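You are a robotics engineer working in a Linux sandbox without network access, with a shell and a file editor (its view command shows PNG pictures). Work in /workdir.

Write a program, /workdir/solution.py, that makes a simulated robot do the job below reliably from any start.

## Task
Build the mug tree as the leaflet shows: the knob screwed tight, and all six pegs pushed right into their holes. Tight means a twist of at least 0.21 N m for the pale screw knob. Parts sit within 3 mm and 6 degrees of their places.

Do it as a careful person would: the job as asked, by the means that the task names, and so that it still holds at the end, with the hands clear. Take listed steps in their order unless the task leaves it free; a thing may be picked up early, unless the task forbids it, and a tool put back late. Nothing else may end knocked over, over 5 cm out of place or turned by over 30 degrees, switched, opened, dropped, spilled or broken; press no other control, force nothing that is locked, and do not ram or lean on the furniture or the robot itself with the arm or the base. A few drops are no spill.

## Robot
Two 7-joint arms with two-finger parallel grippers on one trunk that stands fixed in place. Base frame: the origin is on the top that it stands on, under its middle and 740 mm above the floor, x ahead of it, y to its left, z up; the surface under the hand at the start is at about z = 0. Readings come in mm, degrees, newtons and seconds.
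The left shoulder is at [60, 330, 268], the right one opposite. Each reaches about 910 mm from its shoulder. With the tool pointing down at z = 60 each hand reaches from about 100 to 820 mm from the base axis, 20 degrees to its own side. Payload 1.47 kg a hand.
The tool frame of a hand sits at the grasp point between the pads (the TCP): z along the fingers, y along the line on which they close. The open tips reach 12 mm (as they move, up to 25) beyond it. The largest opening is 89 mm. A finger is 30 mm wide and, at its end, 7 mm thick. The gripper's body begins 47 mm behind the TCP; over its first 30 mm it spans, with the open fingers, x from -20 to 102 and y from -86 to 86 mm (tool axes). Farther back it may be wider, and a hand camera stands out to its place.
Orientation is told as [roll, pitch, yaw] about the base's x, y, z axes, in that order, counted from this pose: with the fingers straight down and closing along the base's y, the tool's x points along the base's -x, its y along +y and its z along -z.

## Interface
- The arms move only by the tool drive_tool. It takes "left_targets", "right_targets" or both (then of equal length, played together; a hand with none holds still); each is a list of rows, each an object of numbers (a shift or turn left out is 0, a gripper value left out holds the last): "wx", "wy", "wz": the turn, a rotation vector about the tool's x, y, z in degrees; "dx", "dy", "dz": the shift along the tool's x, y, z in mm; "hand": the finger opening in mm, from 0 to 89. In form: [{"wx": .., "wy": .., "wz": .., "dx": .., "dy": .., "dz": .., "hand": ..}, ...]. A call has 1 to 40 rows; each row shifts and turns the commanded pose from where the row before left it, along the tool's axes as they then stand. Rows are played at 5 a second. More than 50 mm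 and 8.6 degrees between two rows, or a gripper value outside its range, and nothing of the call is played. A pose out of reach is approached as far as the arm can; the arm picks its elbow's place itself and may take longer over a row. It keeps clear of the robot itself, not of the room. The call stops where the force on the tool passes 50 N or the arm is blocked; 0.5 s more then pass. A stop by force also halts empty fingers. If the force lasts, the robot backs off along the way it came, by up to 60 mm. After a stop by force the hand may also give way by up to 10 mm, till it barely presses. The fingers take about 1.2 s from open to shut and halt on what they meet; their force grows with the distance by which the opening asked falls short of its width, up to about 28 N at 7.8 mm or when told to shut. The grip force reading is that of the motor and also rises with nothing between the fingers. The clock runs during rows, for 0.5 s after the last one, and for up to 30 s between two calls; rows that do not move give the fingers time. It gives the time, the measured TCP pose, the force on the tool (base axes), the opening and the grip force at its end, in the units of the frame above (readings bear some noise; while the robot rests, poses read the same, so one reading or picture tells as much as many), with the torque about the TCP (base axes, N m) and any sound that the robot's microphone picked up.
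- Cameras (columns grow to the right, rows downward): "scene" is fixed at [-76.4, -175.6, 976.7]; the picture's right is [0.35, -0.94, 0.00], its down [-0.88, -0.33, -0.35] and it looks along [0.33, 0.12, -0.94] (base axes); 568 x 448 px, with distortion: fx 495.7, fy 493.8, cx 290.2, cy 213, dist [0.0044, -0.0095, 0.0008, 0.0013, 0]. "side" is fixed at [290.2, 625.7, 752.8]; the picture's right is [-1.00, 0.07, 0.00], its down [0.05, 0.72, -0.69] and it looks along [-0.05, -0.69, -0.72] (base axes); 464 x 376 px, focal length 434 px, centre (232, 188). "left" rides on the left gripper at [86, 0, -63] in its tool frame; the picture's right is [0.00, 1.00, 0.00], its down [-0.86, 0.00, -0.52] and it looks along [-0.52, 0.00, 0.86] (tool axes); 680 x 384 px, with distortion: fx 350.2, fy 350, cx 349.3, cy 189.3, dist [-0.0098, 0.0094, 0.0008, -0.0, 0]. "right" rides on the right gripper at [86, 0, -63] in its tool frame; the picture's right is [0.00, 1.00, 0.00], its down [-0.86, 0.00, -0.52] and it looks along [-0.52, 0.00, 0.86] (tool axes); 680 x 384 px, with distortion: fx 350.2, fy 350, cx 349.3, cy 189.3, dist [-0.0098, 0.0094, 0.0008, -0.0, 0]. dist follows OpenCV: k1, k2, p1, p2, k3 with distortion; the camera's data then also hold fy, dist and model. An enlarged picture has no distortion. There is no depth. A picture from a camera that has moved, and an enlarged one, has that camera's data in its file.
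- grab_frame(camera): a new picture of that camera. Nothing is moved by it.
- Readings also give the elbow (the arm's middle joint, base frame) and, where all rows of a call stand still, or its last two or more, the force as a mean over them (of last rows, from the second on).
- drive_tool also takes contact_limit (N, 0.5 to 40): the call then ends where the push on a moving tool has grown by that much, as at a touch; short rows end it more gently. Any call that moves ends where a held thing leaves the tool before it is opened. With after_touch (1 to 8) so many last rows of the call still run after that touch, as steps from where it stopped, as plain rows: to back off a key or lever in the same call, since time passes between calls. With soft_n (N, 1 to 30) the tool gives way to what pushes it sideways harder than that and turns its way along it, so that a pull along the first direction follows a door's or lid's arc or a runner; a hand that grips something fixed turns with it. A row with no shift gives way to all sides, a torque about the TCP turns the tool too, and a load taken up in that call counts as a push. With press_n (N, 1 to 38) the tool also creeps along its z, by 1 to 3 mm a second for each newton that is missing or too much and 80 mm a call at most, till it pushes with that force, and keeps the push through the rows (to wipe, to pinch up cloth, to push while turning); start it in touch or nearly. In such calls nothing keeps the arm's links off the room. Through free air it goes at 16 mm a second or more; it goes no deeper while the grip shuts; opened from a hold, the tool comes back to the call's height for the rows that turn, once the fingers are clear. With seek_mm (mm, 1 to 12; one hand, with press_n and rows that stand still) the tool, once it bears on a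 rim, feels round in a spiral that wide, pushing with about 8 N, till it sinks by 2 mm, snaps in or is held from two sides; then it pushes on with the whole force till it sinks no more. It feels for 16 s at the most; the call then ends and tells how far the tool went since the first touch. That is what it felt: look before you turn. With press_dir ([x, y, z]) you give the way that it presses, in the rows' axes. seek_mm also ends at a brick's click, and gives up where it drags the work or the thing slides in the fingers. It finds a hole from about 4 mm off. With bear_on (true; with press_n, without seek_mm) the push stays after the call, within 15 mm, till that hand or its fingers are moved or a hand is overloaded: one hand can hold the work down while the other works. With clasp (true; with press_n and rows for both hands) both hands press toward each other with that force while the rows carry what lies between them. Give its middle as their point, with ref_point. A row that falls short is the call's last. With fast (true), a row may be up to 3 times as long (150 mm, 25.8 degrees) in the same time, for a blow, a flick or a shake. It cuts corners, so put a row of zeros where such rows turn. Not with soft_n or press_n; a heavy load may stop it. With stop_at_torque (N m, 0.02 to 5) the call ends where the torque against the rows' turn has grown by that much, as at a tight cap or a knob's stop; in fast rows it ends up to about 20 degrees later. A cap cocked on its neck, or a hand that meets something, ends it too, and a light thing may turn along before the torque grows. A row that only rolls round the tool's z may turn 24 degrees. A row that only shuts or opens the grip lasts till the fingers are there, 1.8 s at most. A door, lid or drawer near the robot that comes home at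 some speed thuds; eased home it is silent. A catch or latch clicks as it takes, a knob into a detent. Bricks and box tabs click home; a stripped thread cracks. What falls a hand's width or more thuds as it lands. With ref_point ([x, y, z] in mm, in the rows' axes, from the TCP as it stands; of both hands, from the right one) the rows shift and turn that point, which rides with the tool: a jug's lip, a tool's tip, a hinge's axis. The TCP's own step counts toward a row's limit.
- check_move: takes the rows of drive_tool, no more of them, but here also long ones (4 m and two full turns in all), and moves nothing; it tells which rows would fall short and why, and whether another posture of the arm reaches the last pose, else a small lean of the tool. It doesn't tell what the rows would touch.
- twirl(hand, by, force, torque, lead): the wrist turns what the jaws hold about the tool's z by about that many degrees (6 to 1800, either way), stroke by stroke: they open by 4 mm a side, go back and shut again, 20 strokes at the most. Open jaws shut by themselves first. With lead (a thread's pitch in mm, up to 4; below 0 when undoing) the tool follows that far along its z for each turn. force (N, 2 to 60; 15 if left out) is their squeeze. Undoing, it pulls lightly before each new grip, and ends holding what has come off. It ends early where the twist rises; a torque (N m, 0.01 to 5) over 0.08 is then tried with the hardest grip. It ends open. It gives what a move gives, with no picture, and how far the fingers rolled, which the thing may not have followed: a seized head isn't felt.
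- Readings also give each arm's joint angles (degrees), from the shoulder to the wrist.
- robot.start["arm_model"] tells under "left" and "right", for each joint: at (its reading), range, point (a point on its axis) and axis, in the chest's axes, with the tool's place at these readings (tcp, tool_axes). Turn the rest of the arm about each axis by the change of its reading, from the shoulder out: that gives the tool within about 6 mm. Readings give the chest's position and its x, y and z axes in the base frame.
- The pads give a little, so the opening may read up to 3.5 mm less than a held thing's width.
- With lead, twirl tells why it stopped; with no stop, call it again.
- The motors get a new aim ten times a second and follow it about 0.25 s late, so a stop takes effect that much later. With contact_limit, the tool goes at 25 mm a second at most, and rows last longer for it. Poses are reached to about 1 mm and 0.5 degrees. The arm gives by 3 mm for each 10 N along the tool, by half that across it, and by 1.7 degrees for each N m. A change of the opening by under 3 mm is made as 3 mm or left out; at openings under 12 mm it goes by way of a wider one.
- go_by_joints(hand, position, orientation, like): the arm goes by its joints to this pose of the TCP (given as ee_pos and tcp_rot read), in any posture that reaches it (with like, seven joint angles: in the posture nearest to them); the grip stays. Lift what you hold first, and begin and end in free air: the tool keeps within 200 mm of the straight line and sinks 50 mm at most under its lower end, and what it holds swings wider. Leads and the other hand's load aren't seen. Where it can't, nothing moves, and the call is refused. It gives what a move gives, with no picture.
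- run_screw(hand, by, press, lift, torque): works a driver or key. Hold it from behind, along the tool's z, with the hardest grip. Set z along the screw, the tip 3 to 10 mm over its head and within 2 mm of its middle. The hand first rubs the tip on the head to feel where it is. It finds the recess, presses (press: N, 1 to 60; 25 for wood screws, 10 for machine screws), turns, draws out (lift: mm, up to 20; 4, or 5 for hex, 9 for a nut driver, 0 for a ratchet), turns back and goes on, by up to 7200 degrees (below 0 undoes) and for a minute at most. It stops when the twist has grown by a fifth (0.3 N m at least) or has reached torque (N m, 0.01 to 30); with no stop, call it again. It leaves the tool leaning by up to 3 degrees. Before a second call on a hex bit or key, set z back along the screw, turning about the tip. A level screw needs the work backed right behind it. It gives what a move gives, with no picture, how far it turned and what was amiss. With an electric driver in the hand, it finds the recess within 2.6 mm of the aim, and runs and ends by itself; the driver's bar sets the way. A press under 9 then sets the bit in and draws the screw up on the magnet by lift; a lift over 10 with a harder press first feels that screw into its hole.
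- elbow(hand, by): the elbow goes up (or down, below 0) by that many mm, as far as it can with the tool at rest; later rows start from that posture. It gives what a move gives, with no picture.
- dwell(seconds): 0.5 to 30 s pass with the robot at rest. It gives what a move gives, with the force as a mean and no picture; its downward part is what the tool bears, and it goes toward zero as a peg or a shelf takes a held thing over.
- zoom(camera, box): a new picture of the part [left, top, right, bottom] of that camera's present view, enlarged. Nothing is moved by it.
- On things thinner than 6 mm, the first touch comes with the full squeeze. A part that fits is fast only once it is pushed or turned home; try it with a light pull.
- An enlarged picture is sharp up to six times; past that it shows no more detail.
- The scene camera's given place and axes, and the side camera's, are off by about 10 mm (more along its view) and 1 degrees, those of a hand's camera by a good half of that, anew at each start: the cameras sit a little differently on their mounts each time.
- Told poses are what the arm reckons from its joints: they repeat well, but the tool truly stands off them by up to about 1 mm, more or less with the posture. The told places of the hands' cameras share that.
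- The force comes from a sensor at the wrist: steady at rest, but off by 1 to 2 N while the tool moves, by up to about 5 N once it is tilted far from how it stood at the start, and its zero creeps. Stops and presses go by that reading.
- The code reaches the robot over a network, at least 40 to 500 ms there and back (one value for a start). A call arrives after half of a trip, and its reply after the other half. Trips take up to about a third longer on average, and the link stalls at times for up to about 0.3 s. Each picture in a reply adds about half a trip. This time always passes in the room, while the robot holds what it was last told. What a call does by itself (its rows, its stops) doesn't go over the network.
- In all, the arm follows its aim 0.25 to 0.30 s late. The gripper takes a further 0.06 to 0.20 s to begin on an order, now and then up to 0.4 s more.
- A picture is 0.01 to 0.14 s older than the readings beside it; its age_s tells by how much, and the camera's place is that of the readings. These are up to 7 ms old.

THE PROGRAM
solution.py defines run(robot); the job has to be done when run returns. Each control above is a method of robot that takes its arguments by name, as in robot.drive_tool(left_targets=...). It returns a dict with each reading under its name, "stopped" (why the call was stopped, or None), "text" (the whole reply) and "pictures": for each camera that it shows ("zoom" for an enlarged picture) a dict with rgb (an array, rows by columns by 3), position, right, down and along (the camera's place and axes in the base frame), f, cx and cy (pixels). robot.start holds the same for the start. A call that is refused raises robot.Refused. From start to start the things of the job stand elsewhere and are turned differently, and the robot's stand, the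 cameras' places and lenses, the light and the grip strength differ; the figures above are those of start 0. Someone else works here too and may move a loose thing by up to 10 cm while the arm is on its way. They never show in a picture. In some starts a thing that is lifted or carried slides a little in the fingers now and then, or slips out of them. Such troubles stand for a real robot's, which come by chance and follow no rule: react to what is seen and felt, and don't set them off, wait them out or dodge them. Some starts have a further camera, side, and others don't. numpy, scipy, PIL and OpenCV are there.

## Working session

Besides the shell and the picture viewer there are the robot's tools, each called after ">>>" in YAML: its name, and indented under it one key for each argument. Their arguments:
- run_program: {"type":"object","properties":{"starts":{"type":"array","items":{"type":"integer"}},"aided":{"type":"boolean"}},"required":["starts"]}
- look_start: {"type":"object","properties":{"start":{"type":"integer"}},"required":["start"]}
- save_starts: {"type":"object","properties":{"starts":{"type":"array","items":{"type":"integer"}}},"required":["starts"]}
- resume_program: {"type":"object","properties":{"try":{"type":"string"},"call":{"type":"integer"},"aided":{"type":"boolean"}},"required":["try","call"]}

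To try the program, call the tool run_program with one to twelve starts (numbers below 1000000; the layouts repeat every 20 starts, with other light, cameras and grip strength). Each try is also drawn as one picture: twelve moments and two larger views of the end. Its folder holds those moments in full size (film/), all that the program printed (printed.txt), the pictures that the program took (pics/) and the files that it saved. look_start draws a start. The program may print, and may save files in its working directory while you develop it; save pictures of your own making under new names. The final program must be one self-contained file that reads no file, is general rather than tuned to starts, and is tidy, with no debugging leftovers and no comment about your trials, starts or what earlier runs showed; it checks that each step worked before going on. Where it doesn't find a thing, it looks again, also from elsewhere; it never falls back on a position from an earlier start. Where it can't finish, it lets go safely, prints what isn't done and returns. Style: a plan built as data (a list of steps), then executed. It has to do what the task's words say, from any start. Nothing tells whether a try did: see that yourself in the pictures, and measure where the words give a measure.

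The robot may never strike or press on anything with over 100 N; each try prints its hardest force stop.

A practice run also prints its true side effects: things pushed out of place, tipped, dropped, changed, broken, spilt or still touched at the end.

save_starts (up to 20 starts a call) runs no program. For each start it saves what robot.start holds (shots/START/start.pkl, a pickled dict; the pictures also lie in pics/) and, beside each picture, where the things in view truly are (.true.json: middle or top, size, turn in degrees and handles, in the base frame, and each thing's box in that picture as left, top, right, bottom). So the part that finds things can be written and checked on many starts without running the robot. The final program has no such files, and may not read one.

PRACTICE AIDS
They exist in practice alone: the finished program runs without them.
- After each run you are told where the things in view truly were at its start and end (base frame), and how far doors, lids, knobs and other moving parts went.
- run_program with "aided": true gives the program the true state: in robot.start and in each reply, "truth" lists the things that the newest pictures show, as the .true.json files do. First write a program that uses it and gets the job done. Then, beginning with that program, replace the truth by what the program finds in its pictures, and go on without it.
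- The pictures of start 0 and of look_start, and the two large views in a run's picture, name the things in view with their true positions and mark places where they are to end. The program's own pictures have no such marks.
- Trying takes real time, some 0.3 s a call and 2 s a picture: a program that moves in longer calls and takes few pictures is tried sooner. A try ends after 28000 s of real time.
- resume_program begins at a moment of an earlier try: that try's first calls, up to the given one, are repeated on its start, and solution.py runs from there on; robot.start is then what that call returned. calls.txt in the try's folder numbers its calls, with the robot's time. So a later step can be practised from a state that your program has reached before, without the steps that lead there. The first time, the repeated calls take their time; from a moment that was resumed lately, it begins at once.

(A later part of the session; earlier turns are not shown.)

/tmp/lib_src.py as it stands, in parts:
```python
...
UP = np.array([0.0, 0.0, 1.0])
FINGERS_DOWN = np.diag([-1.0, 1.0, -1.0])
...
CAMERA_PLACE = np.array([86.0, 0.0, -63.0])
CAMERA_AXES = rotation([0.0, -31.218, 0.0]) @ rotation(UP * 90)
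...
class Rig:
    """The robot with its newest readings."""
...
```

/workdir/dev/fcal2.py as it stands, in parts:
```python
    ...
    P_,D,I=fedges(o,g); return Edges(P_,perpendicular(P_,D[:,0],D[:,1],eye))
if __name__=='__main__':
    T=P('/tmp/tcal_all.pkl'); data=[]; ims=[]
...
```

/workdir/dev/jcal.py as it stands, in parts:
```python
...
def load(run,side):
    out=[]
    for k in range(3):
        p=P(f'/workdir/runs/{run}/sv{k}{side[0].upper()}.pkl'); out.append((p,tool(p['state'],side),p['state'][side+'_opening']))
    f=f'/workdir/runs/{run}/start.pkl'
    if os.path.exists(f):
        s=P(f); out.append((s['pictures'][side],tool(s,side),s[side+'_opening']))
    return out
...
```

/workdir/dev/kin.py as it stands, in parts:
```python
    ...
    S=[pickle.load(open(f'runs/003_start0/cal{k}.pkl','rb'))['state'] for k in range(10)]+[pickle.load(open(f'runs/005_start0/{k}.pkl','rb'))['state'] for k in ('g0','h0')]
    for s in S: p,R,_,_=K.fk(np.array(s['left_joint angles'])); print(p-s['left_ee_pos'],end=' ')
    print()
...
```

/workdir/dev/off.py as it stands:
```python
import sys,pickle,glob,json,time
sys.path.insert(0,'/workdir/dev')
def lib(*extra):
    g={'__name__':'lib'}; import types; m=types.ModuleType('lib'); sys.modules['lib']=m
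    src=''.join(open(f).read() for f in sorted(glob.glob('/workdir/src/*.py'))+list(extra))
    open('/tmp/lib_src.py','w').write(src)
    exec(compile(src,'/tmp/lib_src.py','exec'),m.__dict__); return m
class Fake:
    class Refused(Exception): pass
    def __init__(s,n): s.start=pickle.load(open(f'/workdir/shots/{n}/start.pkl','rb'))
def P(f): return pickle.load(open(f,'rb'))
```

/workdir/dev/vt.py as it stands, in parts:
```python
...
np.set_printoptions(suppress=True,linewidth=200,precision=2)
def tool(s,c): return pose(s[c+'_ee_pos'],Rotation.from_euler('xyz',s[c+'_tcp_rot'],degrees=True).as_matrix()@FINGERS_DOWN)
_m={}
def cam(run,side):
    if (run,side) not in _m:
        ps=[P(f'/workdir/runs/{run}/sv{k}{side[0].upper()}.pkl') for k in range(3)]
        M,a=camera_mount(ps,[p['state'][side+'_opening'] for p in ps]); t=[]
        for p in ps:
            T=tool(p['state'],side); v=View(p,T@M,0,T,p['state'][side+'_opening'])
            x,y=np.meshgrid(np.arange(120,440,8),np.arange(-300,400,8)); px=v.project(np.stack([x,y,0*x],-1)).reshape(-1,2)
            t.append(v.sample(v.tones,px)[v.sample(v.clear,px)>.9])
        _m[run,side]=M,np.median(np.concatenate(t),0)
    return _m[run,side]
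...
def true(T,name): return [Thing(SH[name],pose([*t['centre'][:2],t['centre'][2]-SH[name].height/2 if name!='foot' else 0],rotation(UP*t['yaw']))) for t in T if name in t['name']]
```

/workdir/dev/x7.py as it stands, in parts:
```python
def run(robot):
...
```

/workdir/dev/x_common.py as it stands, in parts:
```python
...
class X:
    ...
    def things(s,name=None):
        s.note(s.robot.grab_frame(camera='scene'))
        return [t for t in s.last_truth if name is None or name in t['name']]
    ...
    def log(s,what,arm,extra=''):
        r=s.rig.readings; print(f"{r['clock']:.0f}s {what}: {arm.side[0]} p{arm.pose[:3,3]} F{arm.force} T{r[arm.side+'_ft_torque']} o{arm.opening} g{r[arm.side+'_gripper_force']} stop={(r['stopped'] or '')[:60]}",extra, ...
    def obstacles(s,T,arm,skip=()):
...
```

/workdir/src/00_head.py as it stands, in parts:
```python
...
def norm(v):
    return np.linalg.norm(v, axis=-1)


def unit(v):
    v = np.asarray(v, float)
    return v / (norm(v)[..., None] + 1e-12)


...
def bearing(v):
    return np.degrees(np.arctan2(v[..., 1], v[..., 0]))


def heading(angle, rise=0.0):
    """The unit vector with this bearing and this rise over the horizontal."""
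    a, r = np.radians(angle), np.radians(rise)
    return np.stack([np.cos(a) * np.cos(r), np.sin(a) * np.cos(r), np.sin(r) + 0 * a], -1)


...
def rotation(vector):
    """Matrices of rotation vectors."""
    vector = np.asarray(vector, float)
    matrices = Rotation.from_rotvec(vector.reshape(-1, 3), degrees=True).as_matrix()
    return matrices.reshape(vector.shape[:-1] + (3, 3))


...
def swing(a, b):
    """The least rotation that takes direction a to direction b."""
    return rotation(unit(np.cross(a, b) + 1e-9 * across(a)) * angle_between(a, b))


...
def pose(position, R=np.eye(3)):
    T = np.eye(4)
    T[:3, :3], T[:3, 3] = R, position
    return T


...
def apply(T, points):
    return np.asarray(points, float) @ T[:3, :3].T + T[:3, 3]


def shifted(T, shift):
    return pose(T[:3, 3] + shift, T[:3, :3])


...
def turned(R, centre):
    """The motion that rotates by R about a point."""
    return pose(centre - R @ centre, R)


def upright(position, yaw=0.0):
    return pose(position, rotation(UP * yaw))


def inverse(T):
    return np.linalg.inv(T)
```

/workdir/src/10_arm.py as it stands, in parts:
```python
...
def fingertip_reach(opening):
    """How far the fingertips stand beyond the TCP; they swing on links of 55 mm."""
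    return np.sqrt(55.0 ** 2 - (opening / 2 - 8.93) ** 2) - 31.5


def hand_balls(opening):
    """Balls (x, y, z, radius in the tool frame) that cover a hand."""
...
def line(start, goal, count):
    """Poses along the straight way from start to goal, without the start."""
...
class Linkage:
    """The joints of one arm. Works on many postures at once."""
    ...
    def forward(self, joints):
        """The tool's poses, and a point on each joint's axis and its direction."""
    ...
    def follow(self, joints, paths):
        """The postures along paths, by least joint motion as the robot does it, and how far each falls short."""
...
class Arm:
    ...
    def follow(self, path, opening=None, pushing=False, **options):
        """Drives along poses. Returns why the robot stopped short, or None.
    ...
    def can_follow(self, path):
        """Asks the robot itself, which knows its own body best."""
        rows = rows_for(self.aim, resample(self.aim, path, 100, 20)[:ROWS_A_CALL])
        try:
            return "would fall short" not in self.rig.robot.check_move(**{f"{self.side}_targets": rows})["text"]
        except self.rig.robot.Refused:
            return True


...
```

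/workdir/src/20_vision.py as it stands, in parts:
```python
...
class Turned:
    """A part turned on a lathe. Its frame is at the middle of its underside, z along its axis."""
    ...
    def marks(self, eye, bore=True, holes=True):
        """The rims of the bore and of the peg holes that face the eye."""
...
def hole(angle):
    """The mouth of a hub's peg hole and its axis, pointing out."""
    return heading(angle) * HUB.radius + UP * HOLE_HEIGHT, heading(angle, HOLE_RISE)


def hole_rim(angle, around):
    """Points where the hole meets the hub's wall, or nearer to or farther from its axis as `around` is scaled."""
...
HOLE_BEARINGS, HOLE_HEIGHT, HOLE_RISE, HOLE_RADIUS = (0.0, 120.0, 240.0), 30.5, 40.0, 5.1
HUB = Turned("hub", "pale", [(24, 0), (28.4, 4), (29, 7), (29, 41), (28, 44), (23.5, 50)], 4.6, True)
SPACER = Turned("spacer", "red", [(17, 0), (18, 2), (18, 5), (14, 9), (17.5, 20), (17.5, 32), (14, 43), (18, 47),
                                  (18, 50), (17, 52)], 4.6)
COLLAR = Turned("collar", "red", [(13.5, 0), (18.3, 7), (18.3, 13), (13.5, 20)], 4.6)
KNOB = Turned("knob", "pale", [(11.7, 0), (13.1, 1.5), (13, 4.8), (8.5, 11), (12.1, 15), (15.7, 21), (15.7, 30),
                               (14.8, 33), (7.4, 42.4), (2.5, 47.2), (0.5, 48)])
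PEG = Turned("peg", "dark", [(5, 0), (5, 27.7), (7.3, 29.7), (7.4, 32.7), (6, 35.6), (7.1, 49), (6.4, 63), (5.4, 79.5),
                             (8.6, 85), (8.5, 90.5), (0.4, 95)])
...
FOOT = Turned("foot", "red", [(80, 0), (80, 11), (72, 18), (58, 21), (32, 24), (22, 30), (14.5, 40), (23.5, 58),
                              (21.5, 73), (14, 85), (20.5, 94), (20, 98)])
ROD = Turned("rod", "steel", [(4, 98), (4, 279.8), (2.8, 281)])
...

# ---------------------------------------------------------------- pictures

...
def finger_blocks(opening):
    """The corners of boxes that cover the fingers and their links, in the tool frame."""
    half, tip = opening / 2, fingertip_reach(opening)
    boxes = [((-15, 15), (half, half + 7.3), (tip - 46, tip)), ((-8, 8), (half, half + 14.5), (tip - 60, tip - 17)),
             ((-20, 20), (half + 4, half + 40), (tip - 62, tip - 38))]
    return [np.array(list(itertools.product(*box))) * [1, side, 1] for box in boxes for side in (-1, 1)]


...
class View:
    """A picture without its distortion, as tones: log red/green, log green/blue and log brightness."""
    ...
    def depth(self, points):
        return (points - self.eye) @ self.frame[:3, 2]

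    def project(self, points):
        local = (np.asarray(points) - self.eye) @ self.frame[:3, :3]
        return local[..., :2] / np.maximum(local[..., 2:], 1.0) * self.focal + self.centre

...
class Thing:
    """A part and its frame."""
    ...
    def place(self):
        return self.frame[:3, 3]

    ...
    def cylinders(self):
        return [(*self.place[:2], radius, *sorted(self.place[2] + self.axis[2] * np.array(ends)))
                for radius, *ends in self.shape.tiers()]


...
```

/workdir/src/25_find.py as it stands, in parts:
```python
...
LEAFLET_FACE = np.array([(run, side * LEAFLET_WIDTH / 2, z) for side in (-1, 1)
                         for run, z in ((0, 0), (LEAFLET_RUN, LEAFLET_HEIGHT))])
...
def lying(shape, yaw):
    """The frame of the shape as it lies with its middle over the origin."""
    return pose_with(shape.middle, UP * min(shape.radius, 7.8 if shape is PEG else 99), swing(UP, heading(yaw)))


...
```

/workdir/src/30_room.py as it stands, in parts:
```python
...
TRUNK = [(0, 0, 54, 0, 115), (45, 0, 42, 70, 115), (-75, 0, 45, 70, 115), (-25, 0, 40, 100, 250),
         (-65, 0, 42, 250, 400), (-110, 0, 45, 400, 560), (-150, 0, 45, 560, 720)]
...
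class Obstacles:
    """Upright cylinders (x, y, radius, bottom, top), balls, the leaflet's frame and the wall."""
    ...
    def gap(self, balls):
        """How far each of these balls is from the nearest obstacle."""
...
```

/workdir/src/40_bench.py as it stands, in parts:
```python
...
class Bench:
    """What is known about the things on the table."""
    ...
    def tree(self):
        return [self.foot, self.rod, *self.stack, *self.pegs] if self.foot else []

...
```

```bash
cd /workdir && cat > dev/fake.py <<'E'
# crude offline stand-in: python3 dev/fake.py N [N...]   (env DROP=shape:count, MOVE=shape, V=1)
import sys,os; sys.path.insert(0,'/workdir/dev')
os.environ['OMP_NUM_THREADS']=os.environ['OPENBLAS_NUM_THREADS']='1'
from off import *
L=lib(); from lib import *
cv2.setNumThreads(1)
np.set_printoptions(suppress=True,linewidth=200,precision=1)
COL={'pale':(205,178,118),'red':(135,70,48),'dark':(62,50,42),'steel':(200,205,210),'brown':(110,82,48)}
TABLE=(142,126,104)
TM=Turned('mallet','brown',[(33,0),(37,12),(35,70),(28,88),(13,100),(13,220),(17,230),(10,240)])
EXTRA={4:(645,-390),13:(180,-449),14:(109,-520)}
class Sim:
    class Refused(Exception): pass
    def __init__(s,n):
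        s.rng=np.random.default_rng(n); n%=20
        s.start=P(f'/workdir/shots/{n}/start.pkl'); T={}
        for f in glob.glob(f'/workdir/shots/{n}/pics/*.true.json'):
            for t in json.load(open(f))['things']: T[tuple(t['centre'])]=t
        s.things=[]; s.leaflet=upright([495,590,0],2); s.block=None
        for t in T.values():
            c=np.array([*t['centre'][:2],0.]); nm=t['name']
            if 'leaflet' in nm: s.leaflet=upright(c,t['yaw']+90)@pose([-96.5,0,0])
            elif 'block' in nm: pass
            elif 'foot' in nm: s.foot=Thing(FOOT,upright(c)); s.rod=Thing(ROD,upright(c))
            elif 'mallet' in nm: s.things.append(Thing(TM,upright(c)))
            else:
                sh={'hub':HUB,'spacer':SPACER,'collar':COLLAR,'knob':KNOB,'peg':PEG}[nm.split()[-1]]
                s.things.append(Thing(sh,shifted(lying(sh,t['yaw']+180),c) if t['tilt'] else upright(c+UP*8*(sh is PEG),t['yaw'])))
        if n in EXTRA: s.things.append(Thing(TM,upright([*EXTRA[n],0])))
        s.sockets=[t.place.copy() for t in s.things if t.shape is PEG]
        s.wall=Bench(Rig(s)).wall; s.tree=[s.foot,s.rod]; s.clock=0; s.calls=0; s.pics=0; s.low=(99,''); s.screwed=0; s.j3=0
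        s.arm={}
        for side in ('left','right'):
            lk=Linkage(s.start,side); j=np.array(s.start[side+'_joint angles']); T=lk.forward(j[None])[0][0]
            s.arm[side]=dict(lk=lk,j=j,T=T,o=88.8,held=None,fixed=None,F=np.zeros(3),tq=0.)
        s.start.update(s.reply()|{'pictures':s.start['pictures']})
        s.drop=os.environ.get('DROP'); s.mv=os.environ.get('MOVE'); s.carry=0
    def reply(s,stopped=None,text=''):
        r=dict(stopped=stopped,text=text,clock=s.clock,pictures={}); s.calls+=1
        for k,a in s.arm.items():
            r|={k+'_ee_pos':a['T'][:3,3].round(1),k+'_tcp_rot':Rotation.from_matrix(a['T'][:3,:3]@FINGERS_DOWN).as_euler('xyz',degrees=True).round(1),k+'_contact_force':a['F'],k+'_ft_torque':[0,0,a['tq']],k+'_opening':a['o'],k+'_joint angles':a['j'],k+'_gripper_force':0}
        return r
    def dwell(s,seconds): s.clock+=seconds; return s.reply()
    def poses(s,a,rows):
        T=a['T']; out=[]
        for r in rows: T=T@pose([r.get(k,0) for k in('dx','dy','dz')],rotation([r.get(k,0) for k in('wx','wy','wz')])); out.append(T)
        return np.array(out)
    def check_move(s,**k):
        (key,rows),=k.items(); a=s.arm[key.split('_')[0]]; _,short=a['lk'].follow(a['j'],s.poses(a,rows)[None])
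        return dict(text='would fall short' if short.max()>8 else 'ok')
    def blocked(s,a,T):
        if a['held']:
            t=a['held'][0]; F=T@a['held'][1]; p=F[:3,3]
            if t.shape is PEG:
                return any(norm(p-m)<30 and (m-p)@ax>23.3 for m,ax in s.holes())
            if norm((p-s.foot.place)[:2])<20 and p[2]>90:
                if norm((p-s.foot.place)[:2])>2.5: return p[2]<281
                return p[2]<(279.5 if t.shape is KNOB else max([98]+[u.place[2]+u.shape.height for u in s.tree[2:]]))
            return p[2]<0
        tip=apply(T,[0,0,fingertip_reach(a['o'])]); c=apply(T,[15,0,fingertip_reach(a['o'])])
        if a['o']>85 and norm((c-s.foot.place)[:2])<60 and c[2]<20: return True
        for u in s.tree:
            q=apply(inverse(u.frame),tip)
            if u.shape is PEG and a['o']<5 and norm(q[:2])<6 and q[2]<95: return True
    def holes(s): return [(apply(h.frame,hole(g)[0]),h.frame[:3,:3]@hole(g)[1]) for h in s.tree if h.shape is HUB for g in HOLE_BEARINGS]
    def fingers(s,a,o):
        if o>a['o']+1:
            if a['held']:
                t=a['held'][0]; p=t.place; a['held']=None
                if t.shape is PEG:
                    for m,ax in s.holes():
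                        if norm(p-m)<30: s.err.append(norm(np.cross(p-m,ax))); t.frame=pose(m-23.3*ax,swing(UP,ax)); s.tree.append(t); s.things.remove(t)
                elif p[2]>90: s.tree.append(t); s.things.remove(t)
                else: t.frame=upright(p*[1,1,0],t.yaw)
            a['fixed']=None; a['o']=min(o,88.8); a['tq']=0
        elif o<a['o']-1 and not a['held'] and not a['fixed']:
            a['o']=o
            for t in s.things+s.tree:
                if t.shape in GRIPS and o<10:
                    g=GRIPS[t.shape]; q=apply(inverse(a['T'])@t.frame,UP*g.height)
                    if abs(q[0])<15 and abs(q[1])<12 and -10<q[2]<fingertip_reach(g.width):
                        a['o']=g.width
                        if t in s.tree: a['fixed']=t
                        else: a['held']=(t,pose([0,-q[1],0])@inverse(a['T'])@t.frame); s.carry=0
    err=[]
    def drive_tool(s,contact_limit=None,stop_at_torque=None,press_n=None,press_dir=None,bear_on=None,seek_mm=None,**k):
        (key,rows),=k.items(); side=key.split('_')[0]; a=s.arm[side]; stop=None
        assert 1<=len(rows)<=40
        for r in rows:
            sh,tu=norm(np.array([r.get(k,0) for k in('dx','dy','dz')])),np.array([r.get(k,0) for k in('wx','wy','wz')])
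            assert sh<=50 and (norm(tu)<=8.6 or (norm(tu[:2])<1e-3 and abs(tu[2])<=24)),r
        for r,T in zip(rows,s.poses(a,rows)):
            if 'hand' in r: s.clock+=abs(max(r['hand'],a['o']*bool(a['held'] or a['fixed']))-a['o'])/75; s.fingers(a,r['hand'])
            d=norm(T[:3,3]-a['T'][:3,3]); s.clock+=max(.2,d/25 if contact_limit else 0)
            if contact_limit:
                for q in line(a['T'],T,int(d*3)+1):
                    if s.blocked(a,q): T=q; stop='the force on the tool changed by as much as was asked'; break
            turn=-bearing((T@inverse(a['T']))[:3,0]); f=a['fixed']
            if f and f.shape is KNOB:
                if s.screwed<2500 or s.pressed(side):
                    s.screwed+=turn; f.frame=upright(s.foot.place+UP*max(270,279-s.screwed/360*1.25)); a['tq']=np.clip((s.screwed-2500)/60,0,.29)
                    if stop_at_torque and a['tq']>stop_at_torque: stop='the torque grew'
                else:
                    for u in s.tree: u.frame=turned(rotation(-UP*turn),s.foot.place.copy())@u.frame
            elif f: f.frame=turned(rotation(-UP*turn),s.foot.place.copy())@f.frame
            j,short=a['lk'].follow(a['j'],T[None,None]); a['j']=j[0,0]; a['T']=T; s.j3=max(s.j3,abs(a['j'][2]))
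            if short.max()>4: print('   SHORT',side,a['j'],short); a['T']=a['lk'].forward(a['j'][None])[0][0]
            if a['held']:
                t=a['held'][0]; t.frame=T@a['held'][1]; s.carry+=d
                if s.drop and t.shape.name==s.drop and s.carry>150:
                    s.drop=None; a['held']=None; a['o']=0; stop='left the tool'; t.frame=shifted(lying(t.shape,s.rng.uniform(0,360)),s.spot(t)); print('   DROPPED to',t.middle)
            s.room(side,a)
            if s.mv:
                for t in s.things:
                    if t.shape.name==s.mv and norm(t.middle-T[:3,3])<170:
                        s.mv=None; d=s.spot(t)-t.middle*[1,1,0]; print('   MOVED by',d)
                        for u in s.things:
                            if u is t or (t.shape is PEG and u.shape is PEG): u.frame=shifted(u.frame,d)
                        if t.shape is PEG: s.sockets=[p+d for p in s.sockets]
                        break
            if stop: break
        a['F']=np.zeros(3)
        if a['held'] and a['held'][0].shape is KNOB: a['F'][2]=np.clip((279-a['held'][0].place[2])*2.5,-6,6)
        if a['held'] and a['held'][0].shape is PEG and any(norm(a['held'][0].place-m)<30 for m,_ in s.holes()): pass
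        s.clock+=.8; return s.reply(stop)
    def spot(s,t):
        while True:
            p=t.middle*[1,1,0]+heading(s.rng.uniform(0,360))*s.rng.uniform(40,100)
            if s.obst([u for u in s.things if u is t or t.shape is u.shape is PEG and t.upright and t.place[2]<9],t.shape is not PEG or t.place[2]>9).gap(np.r_[p+UP*70,0][None]*[1,1,0,0]+[0,0,22,0])[0]>(45 if t.shape is not PEG else 60) and norm(p[:2]-[60,330])>110 and norm(p[:2]-[60,-330])>110: return p
    def pressed(s,side):
        o=s.arm['left' if side=='right' else 'right']; return o['o']>85 and norm(o['T'][:3,3]-s.foot.place)<80
    def obst(s,skip=(),block=True):
        o=Obstacles(TRUNK+[(*p[:2],30,0,28) for p in s.sockets if block],[],s.leaflet,s.wall)
        for t in s.things+s.tree:
            if t not in skip:
                if t.upright: o.cylinders+=t.cylinders()
                else: o.balls+=list(t.balls())
        return o
    def balls(s,a):
        h=hand_balls(a['o']); return np.r_[np.c_[apply(a['T'],h[:,:3]),h[:,3]],a['lk'].balls(a['j'][None])[0]]
    def room(s,side,a):
        tip=apply(a['T'],[0,0,15]); skip=[t for t in s.things+s.tree if norm(t.middle-tip)<(62 if t.shape is not FOOT else 90)]+[b['held'][0] for b in s.arm.values() if b['held']]
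        o=s.obst(skip); o.balls+=list(s.balls(s.arm['left' if side=='right' else 'right'])); g=o.gap(s.balls(a)[:-3])
        if g.min()<s.low[0]: s.low=(round(float(g.min()),1),f'{side} ball{g.argmin()} t={s.clock:.0f}')
    def render(s,side,box):
        a=s.arm[side]; lens=s.start['pictures'][side]; H,W=lens['rgb'].shape[:2]; z=W/(box[2]-box[0]) if box else 1; o=box[:2] if box else (0,0)
        pic=dict(rgb=np.zeros((H,W,3),np.uint8),f=lens['f']*z,cx=(lens['cx']-o[0])*z,cy=(lens['cy']-o[1])*z); v=View(pic,a['T']@pose(CAMERA_PLACE,CAMERA_AXES))
        im=np.empty((H,W,3),np.uint8); im[:]=TABLE; items=[]
        def poly(p,c,hull=True):
            if (v.depth(p)>3).all():
                q=np.clip(v.project(p),-9000,9000).astype(np.float32); cv2.fillConvexPoly(im2,np.round((cv2.convexHull(q)*2+.5)*8).astype(np.int32),c,shift=3)
        im2=cv2.resize(im,None,fx=2,fy=2)
        for p in s.sockets: poly(np.array(list(itertools.product((-26,26),(-26,26),(0,28))))+p*[1,1,0],(135,115,88))
        poly(apply(s.leaflet,LEAFLET_FACE),(205,212,215))
        for t in s.things+s.tree:
            sh=t.shape; prof=sh.profile
            if sh is ROD: prof=np.array([(4,max([98]+[u.place[2]+u.shape.height for u in s.tree[2:] if u.shape is not PEG])),*prof[1:]])
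            if sh is ROD and prof[0,1]>279: continue
            lo=20 if sh is PEG and (t.upright and t.place[2]<9) else 24 if sh is PEG and t in s.tree else -1
            if lo>0: prof=np.r_[[[5,lo]],prof[1:]]
            rings=apply(t.frame,Turned('','',prof).rings(48)); items.append((norm(t.middle-v.eye)-(60 if sh is ROD or (sh is PEG and t.place[2]>100 and (v.eye-s.foot.place)@(t.axis*[1,1,0])>0) else 0)+200*(sh is FOOT),t,rings))
        for _,t,rings in sorted(items,key=lambda i:-i[0]):
            for r0,r1 in zip(rings,rings[1:]): poly(np.r_[r0,r1],COL[t.shape.colour] if t not in s.tree or t.shape is PEG else tuple(int(c*(1-.12*(s.tree.index(t)%2))) for c in COL[t.shape.colour]))
            for g in HOLE_BEARINGS if t.shape is HUB else ():
                if unit(apply(inverse(t.frame),v.eye)-hole(g)[0])@heading(g)>.1: poly(apply(t.frame,hole_rim(g,heading(np.arange(0,360,15.)))),(90,70,40))
            e=apply(inverse(t.frame),v.eye)
            if t.shape.bore and e[2]>t.shape.height: poly(apply(t.frame,heading(np.arange(0,360,15.))*4.6+UP*t.shape.height),(50,40,30))
        for b in finger_blocks(a['o'])[:4]: poly(apply(a['T'],b),(35,35,36))
        pic['rgb']=np.clip(cv2.resize(im2,(W,H),interpolation=cv2.INTER_AREA)+s.noise,0,255).astype(np.uint8); s.pics+=1
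        if os.environ.get('V'): cv2.imwrite(f'/tmp/fk/{s.pics:03d}.png',pic['rgb'][...,::-1])
        return pic
    noise=np.random.default_rng(0).normal(0,1.5,(384,680,3)).astype(np.float32)
    def grab_frame(s,camera): return s.reply()|{'pictures':{camera:s.render(camera,None)}}
    def zoom(s,camera,box): return s.reply()|{'pictures':{'zoom':s.render(camera,box)}}
L.camera_mount=lambda views:(pose(CAMERA_PLACE,CAMERA_AXES),1.0)
if __name__=='__main__':
    os.makedirs('/tmp/fk',exist_ok=True); co=L.carry_out
    for n in map(int,sys.argv[1:]):
        s=Sim(n); s.noise=np.resize(Sim.noise,s.start['pictures']['left']['rgb'].shape); s.err=[]; t0=time.time(); marks=[]
        def spy(b,name,*a):
            r=co(b,name,*a); marks.append(round(s.clock)); s.b=b; return r
        L.carry_out=spy; print('== layout',n,{k.name:sum(t.shape is k for t in s.things) for k in KIT if sum(t.shape is k for t in s.things)!=KIT[k]} or '')
        L.run(s); print('  ',marks,'calls',s.calls,'pics',s.pics,'gap',s.low,'j3',round(s.j3),'pegerr',np.array(s.err),'cpu %.0f'%(time.time()-t0),flush=True)
E
V=1 timeout 550 python3 dev/fake.py 1
```

```text
== layout 1 
knob tight: the left arm finds no way
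knob tight: the left arm finds no way
knob tight: the left arm finds no way
knob tight: the left arm finds no way
knob tight: the left arm finds no way
knob tight: the left arm finds no way
Not done: knob tight; lower peg 1; lower peg 2; lower peg 3; upper peg 1; upper peg 2; upper peg 3
   [28, 63, 100, 139, 166, 210, 251, 257] calls 175 pics 45 gap (5.5, 'left ball17 t=149') j3 43 pegerr [] cpu 24
```

```bash
cd /workdir; wc -l src/*.py; cat dev/build.sh; cat src/00_head.py src/10_arm.py
```

```text
  116 src/00_head.py
  274 src/10_arm.py
  437 src/20_vision.py
  206 src/25_find.py
  145 src/30_room.py
  180 src/40_bench.py
  220 src/50_hands.py
  352 src/60_tree.py
   42 src/70_plan.py
 1972 total
#!/bin/bash
# build.sh [extra files]: concatenates src (+ extras) into solution.py
cd /workdir; cat src/*.py "$@" > solution.py; python3 -m py_compile solution.py
"""Builds the mug tree: hub, spacer, hub, collar and knob on the rod, then six pegs.

Lengths are in mm, angles in degrees, poses are 4 x 4 matrices in the base frame.
"""
import copy
import itertools
from dataclasses import dataclass, field
from functools import cached_property

import cv2
import numpy as np
from scipy.spatial.transform import Rotation


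class Trouble(Exception):
    """A step did not go as planned."""


class Lost(Trouble):
    """Something is not where it was thought to be."""


# ---------------------------------------------------------------- geometry

UP = np.array([0.0, 0.0, 1.0])
FINGERS_DOWN = np.diag([-1.0, 1.0, -1.0])


def norm(v):
    return np.linalg.norm(v, axis=-1)


def unit(v):
    v = np.asarray(v, float)
    return v / (norm(v)[..., None] + 1e-12)


def wrap(angle, period=360.0):
    return (angle + period / 2) % period - period / 2


def bearing(v):
    return np.degrees(np.arctan2(v[..., 1], v[..., 0]))


def heading(angle, rise=0.0):
    """The unit vector with this bearing and this rise over the horizontal."""
    a, r = np.radians(angle), np.radians(rise)
    return np.stack([np.cos(a) * np.cos(r), np.sin(a) * np.cos(r), np.sin(r) + 0 * a], -1)


def angle_between(a, b):
    return np.degrees(np.arccos(np.clip(np.sum(unit(a) * unit(b), -1), -1, 1)))


def rotation(vector):
    """Matrices of rotation vectors."""
    vector = np.asarray(vector, float)
    matrices = Rotation.from_rotvec(vector.reshape(-1, 3), degrees=True).as_matrix()
    return matrices.reshape(vector.shape[:-1] + (3, 3))


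def rotation_vector(R):
    return Rotation.from_matrix(R.reshape(-1, 3, 3)).as_rotvec(degrees=True).reshape(R.shape[:-2] + (3,))


def swing(a, b):
    """The least rotation that takes direction a to direction b."""
    return rotation(unit(np.cross(a, b) + 1e-9 * across(a)) * angle_between(a, b))


def across(v):
    """A unit vector at right angles to v, level where that is defined."""
    side = np.cross(UP, unit(v))
    return unit(side) if norm(side) > 1e-3 else np.array([0.0, 1.0, 0.0])


def attitude(yaw, lean=0.0):
    """Fingers down, leaning with the camera's side low (lean > 0), then turned by yaw."""
    return rotation(UP * yaw) @ rotation([0.0, -lean, 0.0]) @ FINGERS_DOWN


def pose(position, R=np.eye(3)):
    T = np.eye(4)
    T[:3, :3], T[:3, 3] = R, position
    return T


def pose_with(point, at, R):
    """The pose of orientation R that has the tool's `point` at `at`."""
    return pose(np.asarray(at, float) - R @ np.asarray(point, float), R)


def apply(T, points):
    return np.asarray(points, float) @ T[:3, :3].T + T[:3, 3]


def shifted(T, shift):
    return pose(T[:3, 3] + shift, T[:3, :3])


def backed(T, distance):
    return shifted(T, -distance * T[:3, 2])


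def turned(R, centre):
    """The motion that rotates by R about a point."""
    return pose(centre - R @ centre, R)


def upright(position, yaw=0.0):
    return pose(position, rotation(UP * yaw))


def inverse(T):
    return np.linalg.inv(T)


# ---------------------------------------------------------------- arms

ROW_SHIFT, ROW_TURN, ROWS_A_CALL = 45.0, 8.0, 40
WIDE_OPEN, EMPTY = 89.0, 4.0
TOOL_GIVE = np.array([0.14, 0.14, 0.26])  # mm per N, along the tool's axes
JOINT_STIFFNESS = np.array([2000, 1150, 610, 700, 620, 700, 600]) * 1e3  # N mm per radian
CAMERA_PLACE = np.array([86.0, 0.0, -63.0])
CAMERA_AXES = rotation([0.0, -31.218, 0.0]) @ rotation(UP * 90)


def fingertip_reach(opening):
    """How far the fingertips stand beyond the TCP; they swing on links of 55 mm."""
    return np.sqrt(55.0 ** 2 - (opening / 2 - 8.93) ** 2) - 31.5


def hand_balls(opening):
    """Balls (x, y, z, radius in the tool frame) that cover a hand."""
    half, tip = opening / 2, fingertip_reach(opening)
    balls = [(86, 0, -63, 24), (52, 0, -78, 14), (0, 0, -68, 21), (0, 0, -140, 44), (0, 0, -185, 48), (0, 0, -245, 58)]
    for s in (-1, 1):
        balls += [(x, s * (half + 3.5), tip - 4, 4.5) for x in (-11, 0, 11)]
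        balls += [(x, s * (half + 6), tip - 21, 8) for x in (-7, 7)]
        balls += [(0, s * (half + 12), tip - 40, 15), (0, s * (half + 25), tip - 60, 17),
                  (0, s * 32, -68, 21), (0, s * 18, -103, 37)]
    return np.array(balls, float)


def line(start, goal, count):
    """Poses along the straight way from start to goal, without the start."""
    s = np.arange(1, count + 1)[:, None] / count
    path = np.tile(np.eye(4), (count, 1, 1))
    path[:, :3, 3] = start[:3, 3] + s * (goal[:3, 3] - start[:3, 3])
    path[:, :3, :3] = rotation(s * rotation_vector(goal[:3, :3] @ start[:3, :3].T)) @ start[:3, :3]
    return path


def lengths(start, path):
    """The shift and the turn of each step of a path."""
    before = np.concatenate([start[None], path[:-1]])
    turn = rotation_vector(path[:, :3, :3] @ before[:, :3, :3].transpose(0, 2, 1))
    return norm(path[:, :3, 3] - before[:, :3, 3]), norm(turn)


def resample(start, path, step=ROW_SHIFT, turn=ROW_TURN):
    """The same way in steps of at most this size, with a gentle start and end."""
    shifts, turns = lengths(start, path)
    run = np.r_[0, np.cumsum(np.maximum(shifts / step, turns / turn) + 1e-9)]
    ease = min(0.3, run[-1] / 2) if run[-1] * np.max(step) > 30 else 0.0
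    marks = np.linspace(ease, run[-1] - ease, int(np.ceil(run[-1] - 2 * ease)) + 1)
    marks = np.r_[marks, run[-1]] if ease else marks[1:]
    poses = np.concatenate([start[None], path])
    index = np.clip(np.searchsorted(run, marks) - 1, 0, len(path) - 1)
    s = ((marks - run[index]) / (run[index + 1] - run[index]))[:, None]
    a, b = poses[index], poses[index + 1]
    out = a.copy()
    out[:, :3, 3] += s * (b[:, :3, 3] - a[:, :3, 3])
    out[:, :3, :3] = rotation(s * rotation_vector(b[:, :3, :3] @ a[:, :3, :3].transpose(0, 2, 1))) @ a[:, :3, :3]
    return out


def rows_for(start, path, opening=None):
    """A path as rows of drive_tool."""
    rows = []
    for before, after in zip([start, *path], path):
        step = inverse(before) @ after
        values = np.r_[step[:3, 3], rotation_vector(step[:3, :3])]
        rows.append({key: round(float(v), 4) for key, v in zip(("dx", "dy", "dz", "wx", "wy", "wz"), values)})
        if opening is not None:
            rows[-1]["hand"] = float(opening)
    return rows


class Linkage:
    """The joints of one arm. Works on many postures at once."""

    def __init__(self, start, side):
        model = start["arm_model"][side]
        chest = pose(start["chest position"], np.array(start["chest axes"]).T)
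        self.zero = np.array(model["at"])
        self.low, self.high = np.array(model["range"]).T
        self.points = apply(chest, model["point"])
        self.axes = unit(np.array(model["axis"]) @ chest[:3, :3].T)
        self.tool = chest @ pose(model["tcp"], np.array(model["tool_axes"]).T)
        self.shoulder = self.points[1]
        self.skew = np.cross(np.eye(3), self.axes[:, None])

    def forward(self, joints):
        """The tool's poses, and a point on each joint's axis and its direction."""
        angle = np.radians(joints - self.zero)[..., None, None]
        turns = np.eye(3) + np.sin(angle) * self.skew + (1 - np.cos(angle)) * (self.skew @ self.skew)
        R, t = np.tile(np.eye(3), (len(joints), 1, 1)), np.zeros((len(joints), 3))
        points, axes = np.empty((2, len(joints), 7, 3))
        for i in range(7):
            points[:, i], axes[:, i] = R @ self.points[i] + t, R @ self.axes[i]
            R = R @ turns[:, i]
            t = points[:, i] - R @ self.points[i]
        T = np.tile(np.eye(4), (len(joints), 1, 1))
        T[:, :3, :3], T[:, :3, 3] = R @ self.tool[:3, :3], R @ self.tool[:3, 3] + t
        return T, points, axes

    def follow(self, joints, paths):
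        """The postures along paths, by least joint motion as the robot does it, and how far each falls short."""
        joints = np.broadcast_to(joints, (len(paths), 7)).astype(float)
        postures, short = [], []
        for goal in paths.transpose(1, 0, 2, 3):
            for _ in range(3):
                T, points, axes = self.forward(joints)
                turn = np.radians(rotation_vector(goal[:, :3, :3] @ T[:, :3, :3].transpose(0, 2, 1)))
                error = np.c_[(goal[:, :3, 3] - T[:, :3, 3]) / 300, turn]
                J = np.concatenate([np.cross(axes, T[:, None, :3, 3] - points) / 300, axes], -1)
                step = J @ np.linalg.solve(J.transpose(0, 2, 1) @ J + 1e-4 * np.eye(6), error[..., None])
                joints = np.clip(joints + np.clip(np.degrees(step[..., 0]), -25, 25), self.low, self.high)
            postures.append(joints)
            short.append(300 * norm(error))
        return np.stack(postures, 1), np.stack(short, 1)

    def balls(self, joints):
        """Balls that cover the wrist, the forearm and (the last four) the upper arm."""
        _, points, axes = self.forward(joints)
        wrist, elbow = points[:, 5], points[:, 3]
        back = axes[:, 4] * np.sign(np.sum(axes[:, 4] * (elbow - wrist), -1))[:, None]
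        centres = [wrist + back * d for d in (0, 70, 140, 210, 280)]
        centres += [self.shoulder + (elbow - self.shoulder) * s for s in (1.0, 0.66, 0.33, 0.0)]
        radii = np.broadcast_to([64, 60, 56, 54, 58, 72, 62, 66, 72], (len(joints), 9))
        return np.concatenate([np.stack(centres, 1), radii[..., None]], -1)


class Arm:
    """One arm: its readings, the pose it was last told to take, and its moves.

    `load` is the thing in its fingers, in the tool frame. `duty` tells what keeps it where it is, if anything.
    """

    def __init__(self, rig, side):
        self.rig, self.side = rig, side
        self.linkage = Linkage(rig.robot.start, side)
        self.aim = self.pose
        self.load = self.duty = None

    def reading(self, name):
        return np.array(self.rig.readings[f"{self.side}_{name}"], float)

    @property
    def pose(self):
        R = Rotation.from_euler("xyz", self.reading("tcp_rot"), degrees=True).as_matrix()
        return pose(self.reading("ee_pos"), R @ FINGERS_DOWN)

    @property
    def joints(self):
        return self.reading("joint angles")

    @property
    def opening(self):
        return float(self.reading("opening"))

    @property
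    def force(self):
        return self.reading("contact_force")

    @property
    def twist(self):
        return -float(self.reading("ft_torque") @ self.pose[:3, 2])

    @property
    def carried(self):
        """The load in the base frame."""
        return self.load.moved(self.pose)

    def balls(self):
        """Balls that cover the arm, the hand and its load as they stand."""
        hand = np.concatenate([hand_balls(self.opening)] + ([self.load.balls()] if self.load else []))
        return np.r_[np.c_[apply(self.pose, hand[:, :3]), hand[:, 3]], self.linkage.balls(self.joints[None])[0]]

    def drive(self, rows, **options):
        """Plays rows, and makes sure that the load is still there. Returns the robot's reply."""
        opening = self.opening
        reply = self.rig.call("drive_tool", **{f"{self.side}_targets": rows}, **options)
        if self.load and self.opening < max(opening - 3, EMPTY):
            self.rig.call("dwell", seconds=1.0)
            if self.opening < EMPTY:
                name, self.load, self.aim = self.load.shape.name, None, self.pose
                raise Lost(f"the {name} slipped out of the fingers")
        return reply

    def follow(self, path, opening=None, pushing=False, **options):
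        """Drives along poses. Returns why the robot stopped short, or None.

        A tool that is `pushing` is meant to stand off its aim.
        """
        for first in range(0, len(path), ROWS_A_CALL):
            part = path[first:first + ROWS_A_CALL]
            reply = self.drive(rows_for(self.aim, part, opening), **options)
            on_course = pushing or self.is_at(part[-1])
            self.aim = part[-1] if on_course and not reply["stopped"] else self.pose
            if reply["stopped"]:
                return reply["stopped"]
        return None

    def is_at(self, T, within=4.0):
        shift, turn = lengths(self.pose, T[None])
        return shift[0] < within and turn[0] < within / 2

    def move(self, goal, step=ROW_SHIFT, **options):
        return self.follow(resample(self.aim, goal[None], step), **options)

    def steer(self, goal, step=ROW_SHIFT, **options):
        """Moves by as much as the measured pose is off the goal, which makes up for friction in the joints."""
        return self.move(goal @ inverse(self.pose) @ self.aim, step, **options)

    def roll(self, angle, opening, step=23.5, lead=0.0, **options):
        """Sets the fingers, then turns about the tool's z, going along it by `lead` for each full turn."""
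        parts = np.linspace(0, angle, int(np.ceil(abs(angle) / step)) + 1)
        return self.follow(np.array([self.aim @ upright(UP * lead * a / 360, a) for a in parts]), opening, **options)

    def roll_room(self, way):
        """How far the wrist can still roll that way (+1 or -1)."""
        _, _, axes = self.linkage.forward(self.joints[None])
        return self.linkage.high[6] - 14 - way * np.sign(axes[0, 6] @ self.pose[:3, 2]) * self.joints[6]

    def rest(self, rows=3):
        """Stands still, which gives the force as a mean."""
        self.follow(np.array([self.aim] * rows), pushing=True)
        return self.force

    def set_fingers(self, opening):
        self.follow(self.aim[None], opening, pushing=True)
        return self.opening

    def release(self, opening):
        self.load = self.duty = None
        self.set_fingers(opening)

    def bear_down(self, force):
        """Presses straight down, and goes on doing so while the other hand works."""
        self.drive([{"dz": 0.0}] * 2, press_n=force, press_dir=(-self.pose[2, :3]).tolist(), bear_on=True)
        self.aim = self.pose

    def strained(self, T, force):
        """The aim that makes the tool push with this force (base axes) while it stands at T."""
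        _, points, axes = self.linkage.forward(self.joints[None])
        levers = np.cross(axes[0], T[:3, 3] - points[0])
        give = levers @ force / JOINT_STIFFNESS
        shift = T[:3, :3] @ (TOOL_GIVE * (force @ T[:3, :3])) + give @ levers
        return pose(T[:3, 3] + shift, rotation(np.degrees(give @ axes[0])) @ T[:3, :3])

    def can_follow(self, path):
        """Asks the robot itself, which knows its own body best."""
        rows = rows_for(self.aim, resample(self.aim, path, 100, 20)[:ROWS_A_CALL])
        try:
            return "would fall short" not in self.rig.robot.check_move(**{f"{self.side}_targets": rows})["text"]
        except self.rig.robot.Refused:
            return True


class Rig:
    """The robot with its newest readings."""

    def __init__(self, robot):
        self.robot = robot
        self.readings = dict(robot.start)
        self.arms = [Arm(self, side) for side in ("left", "right")]

    def call(self, control, **arguments):
        try:
            reply = getattr(self.robot, control)(**arguments)
        except self.robot.Refused as refusal:
            raise Trouble(f"{control} was refused: {refusal}") from refusal
        self.readings.update(reply)
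        return reply

    def other(self, arm):
        return self.arms[arm is self.arms[0]]
```

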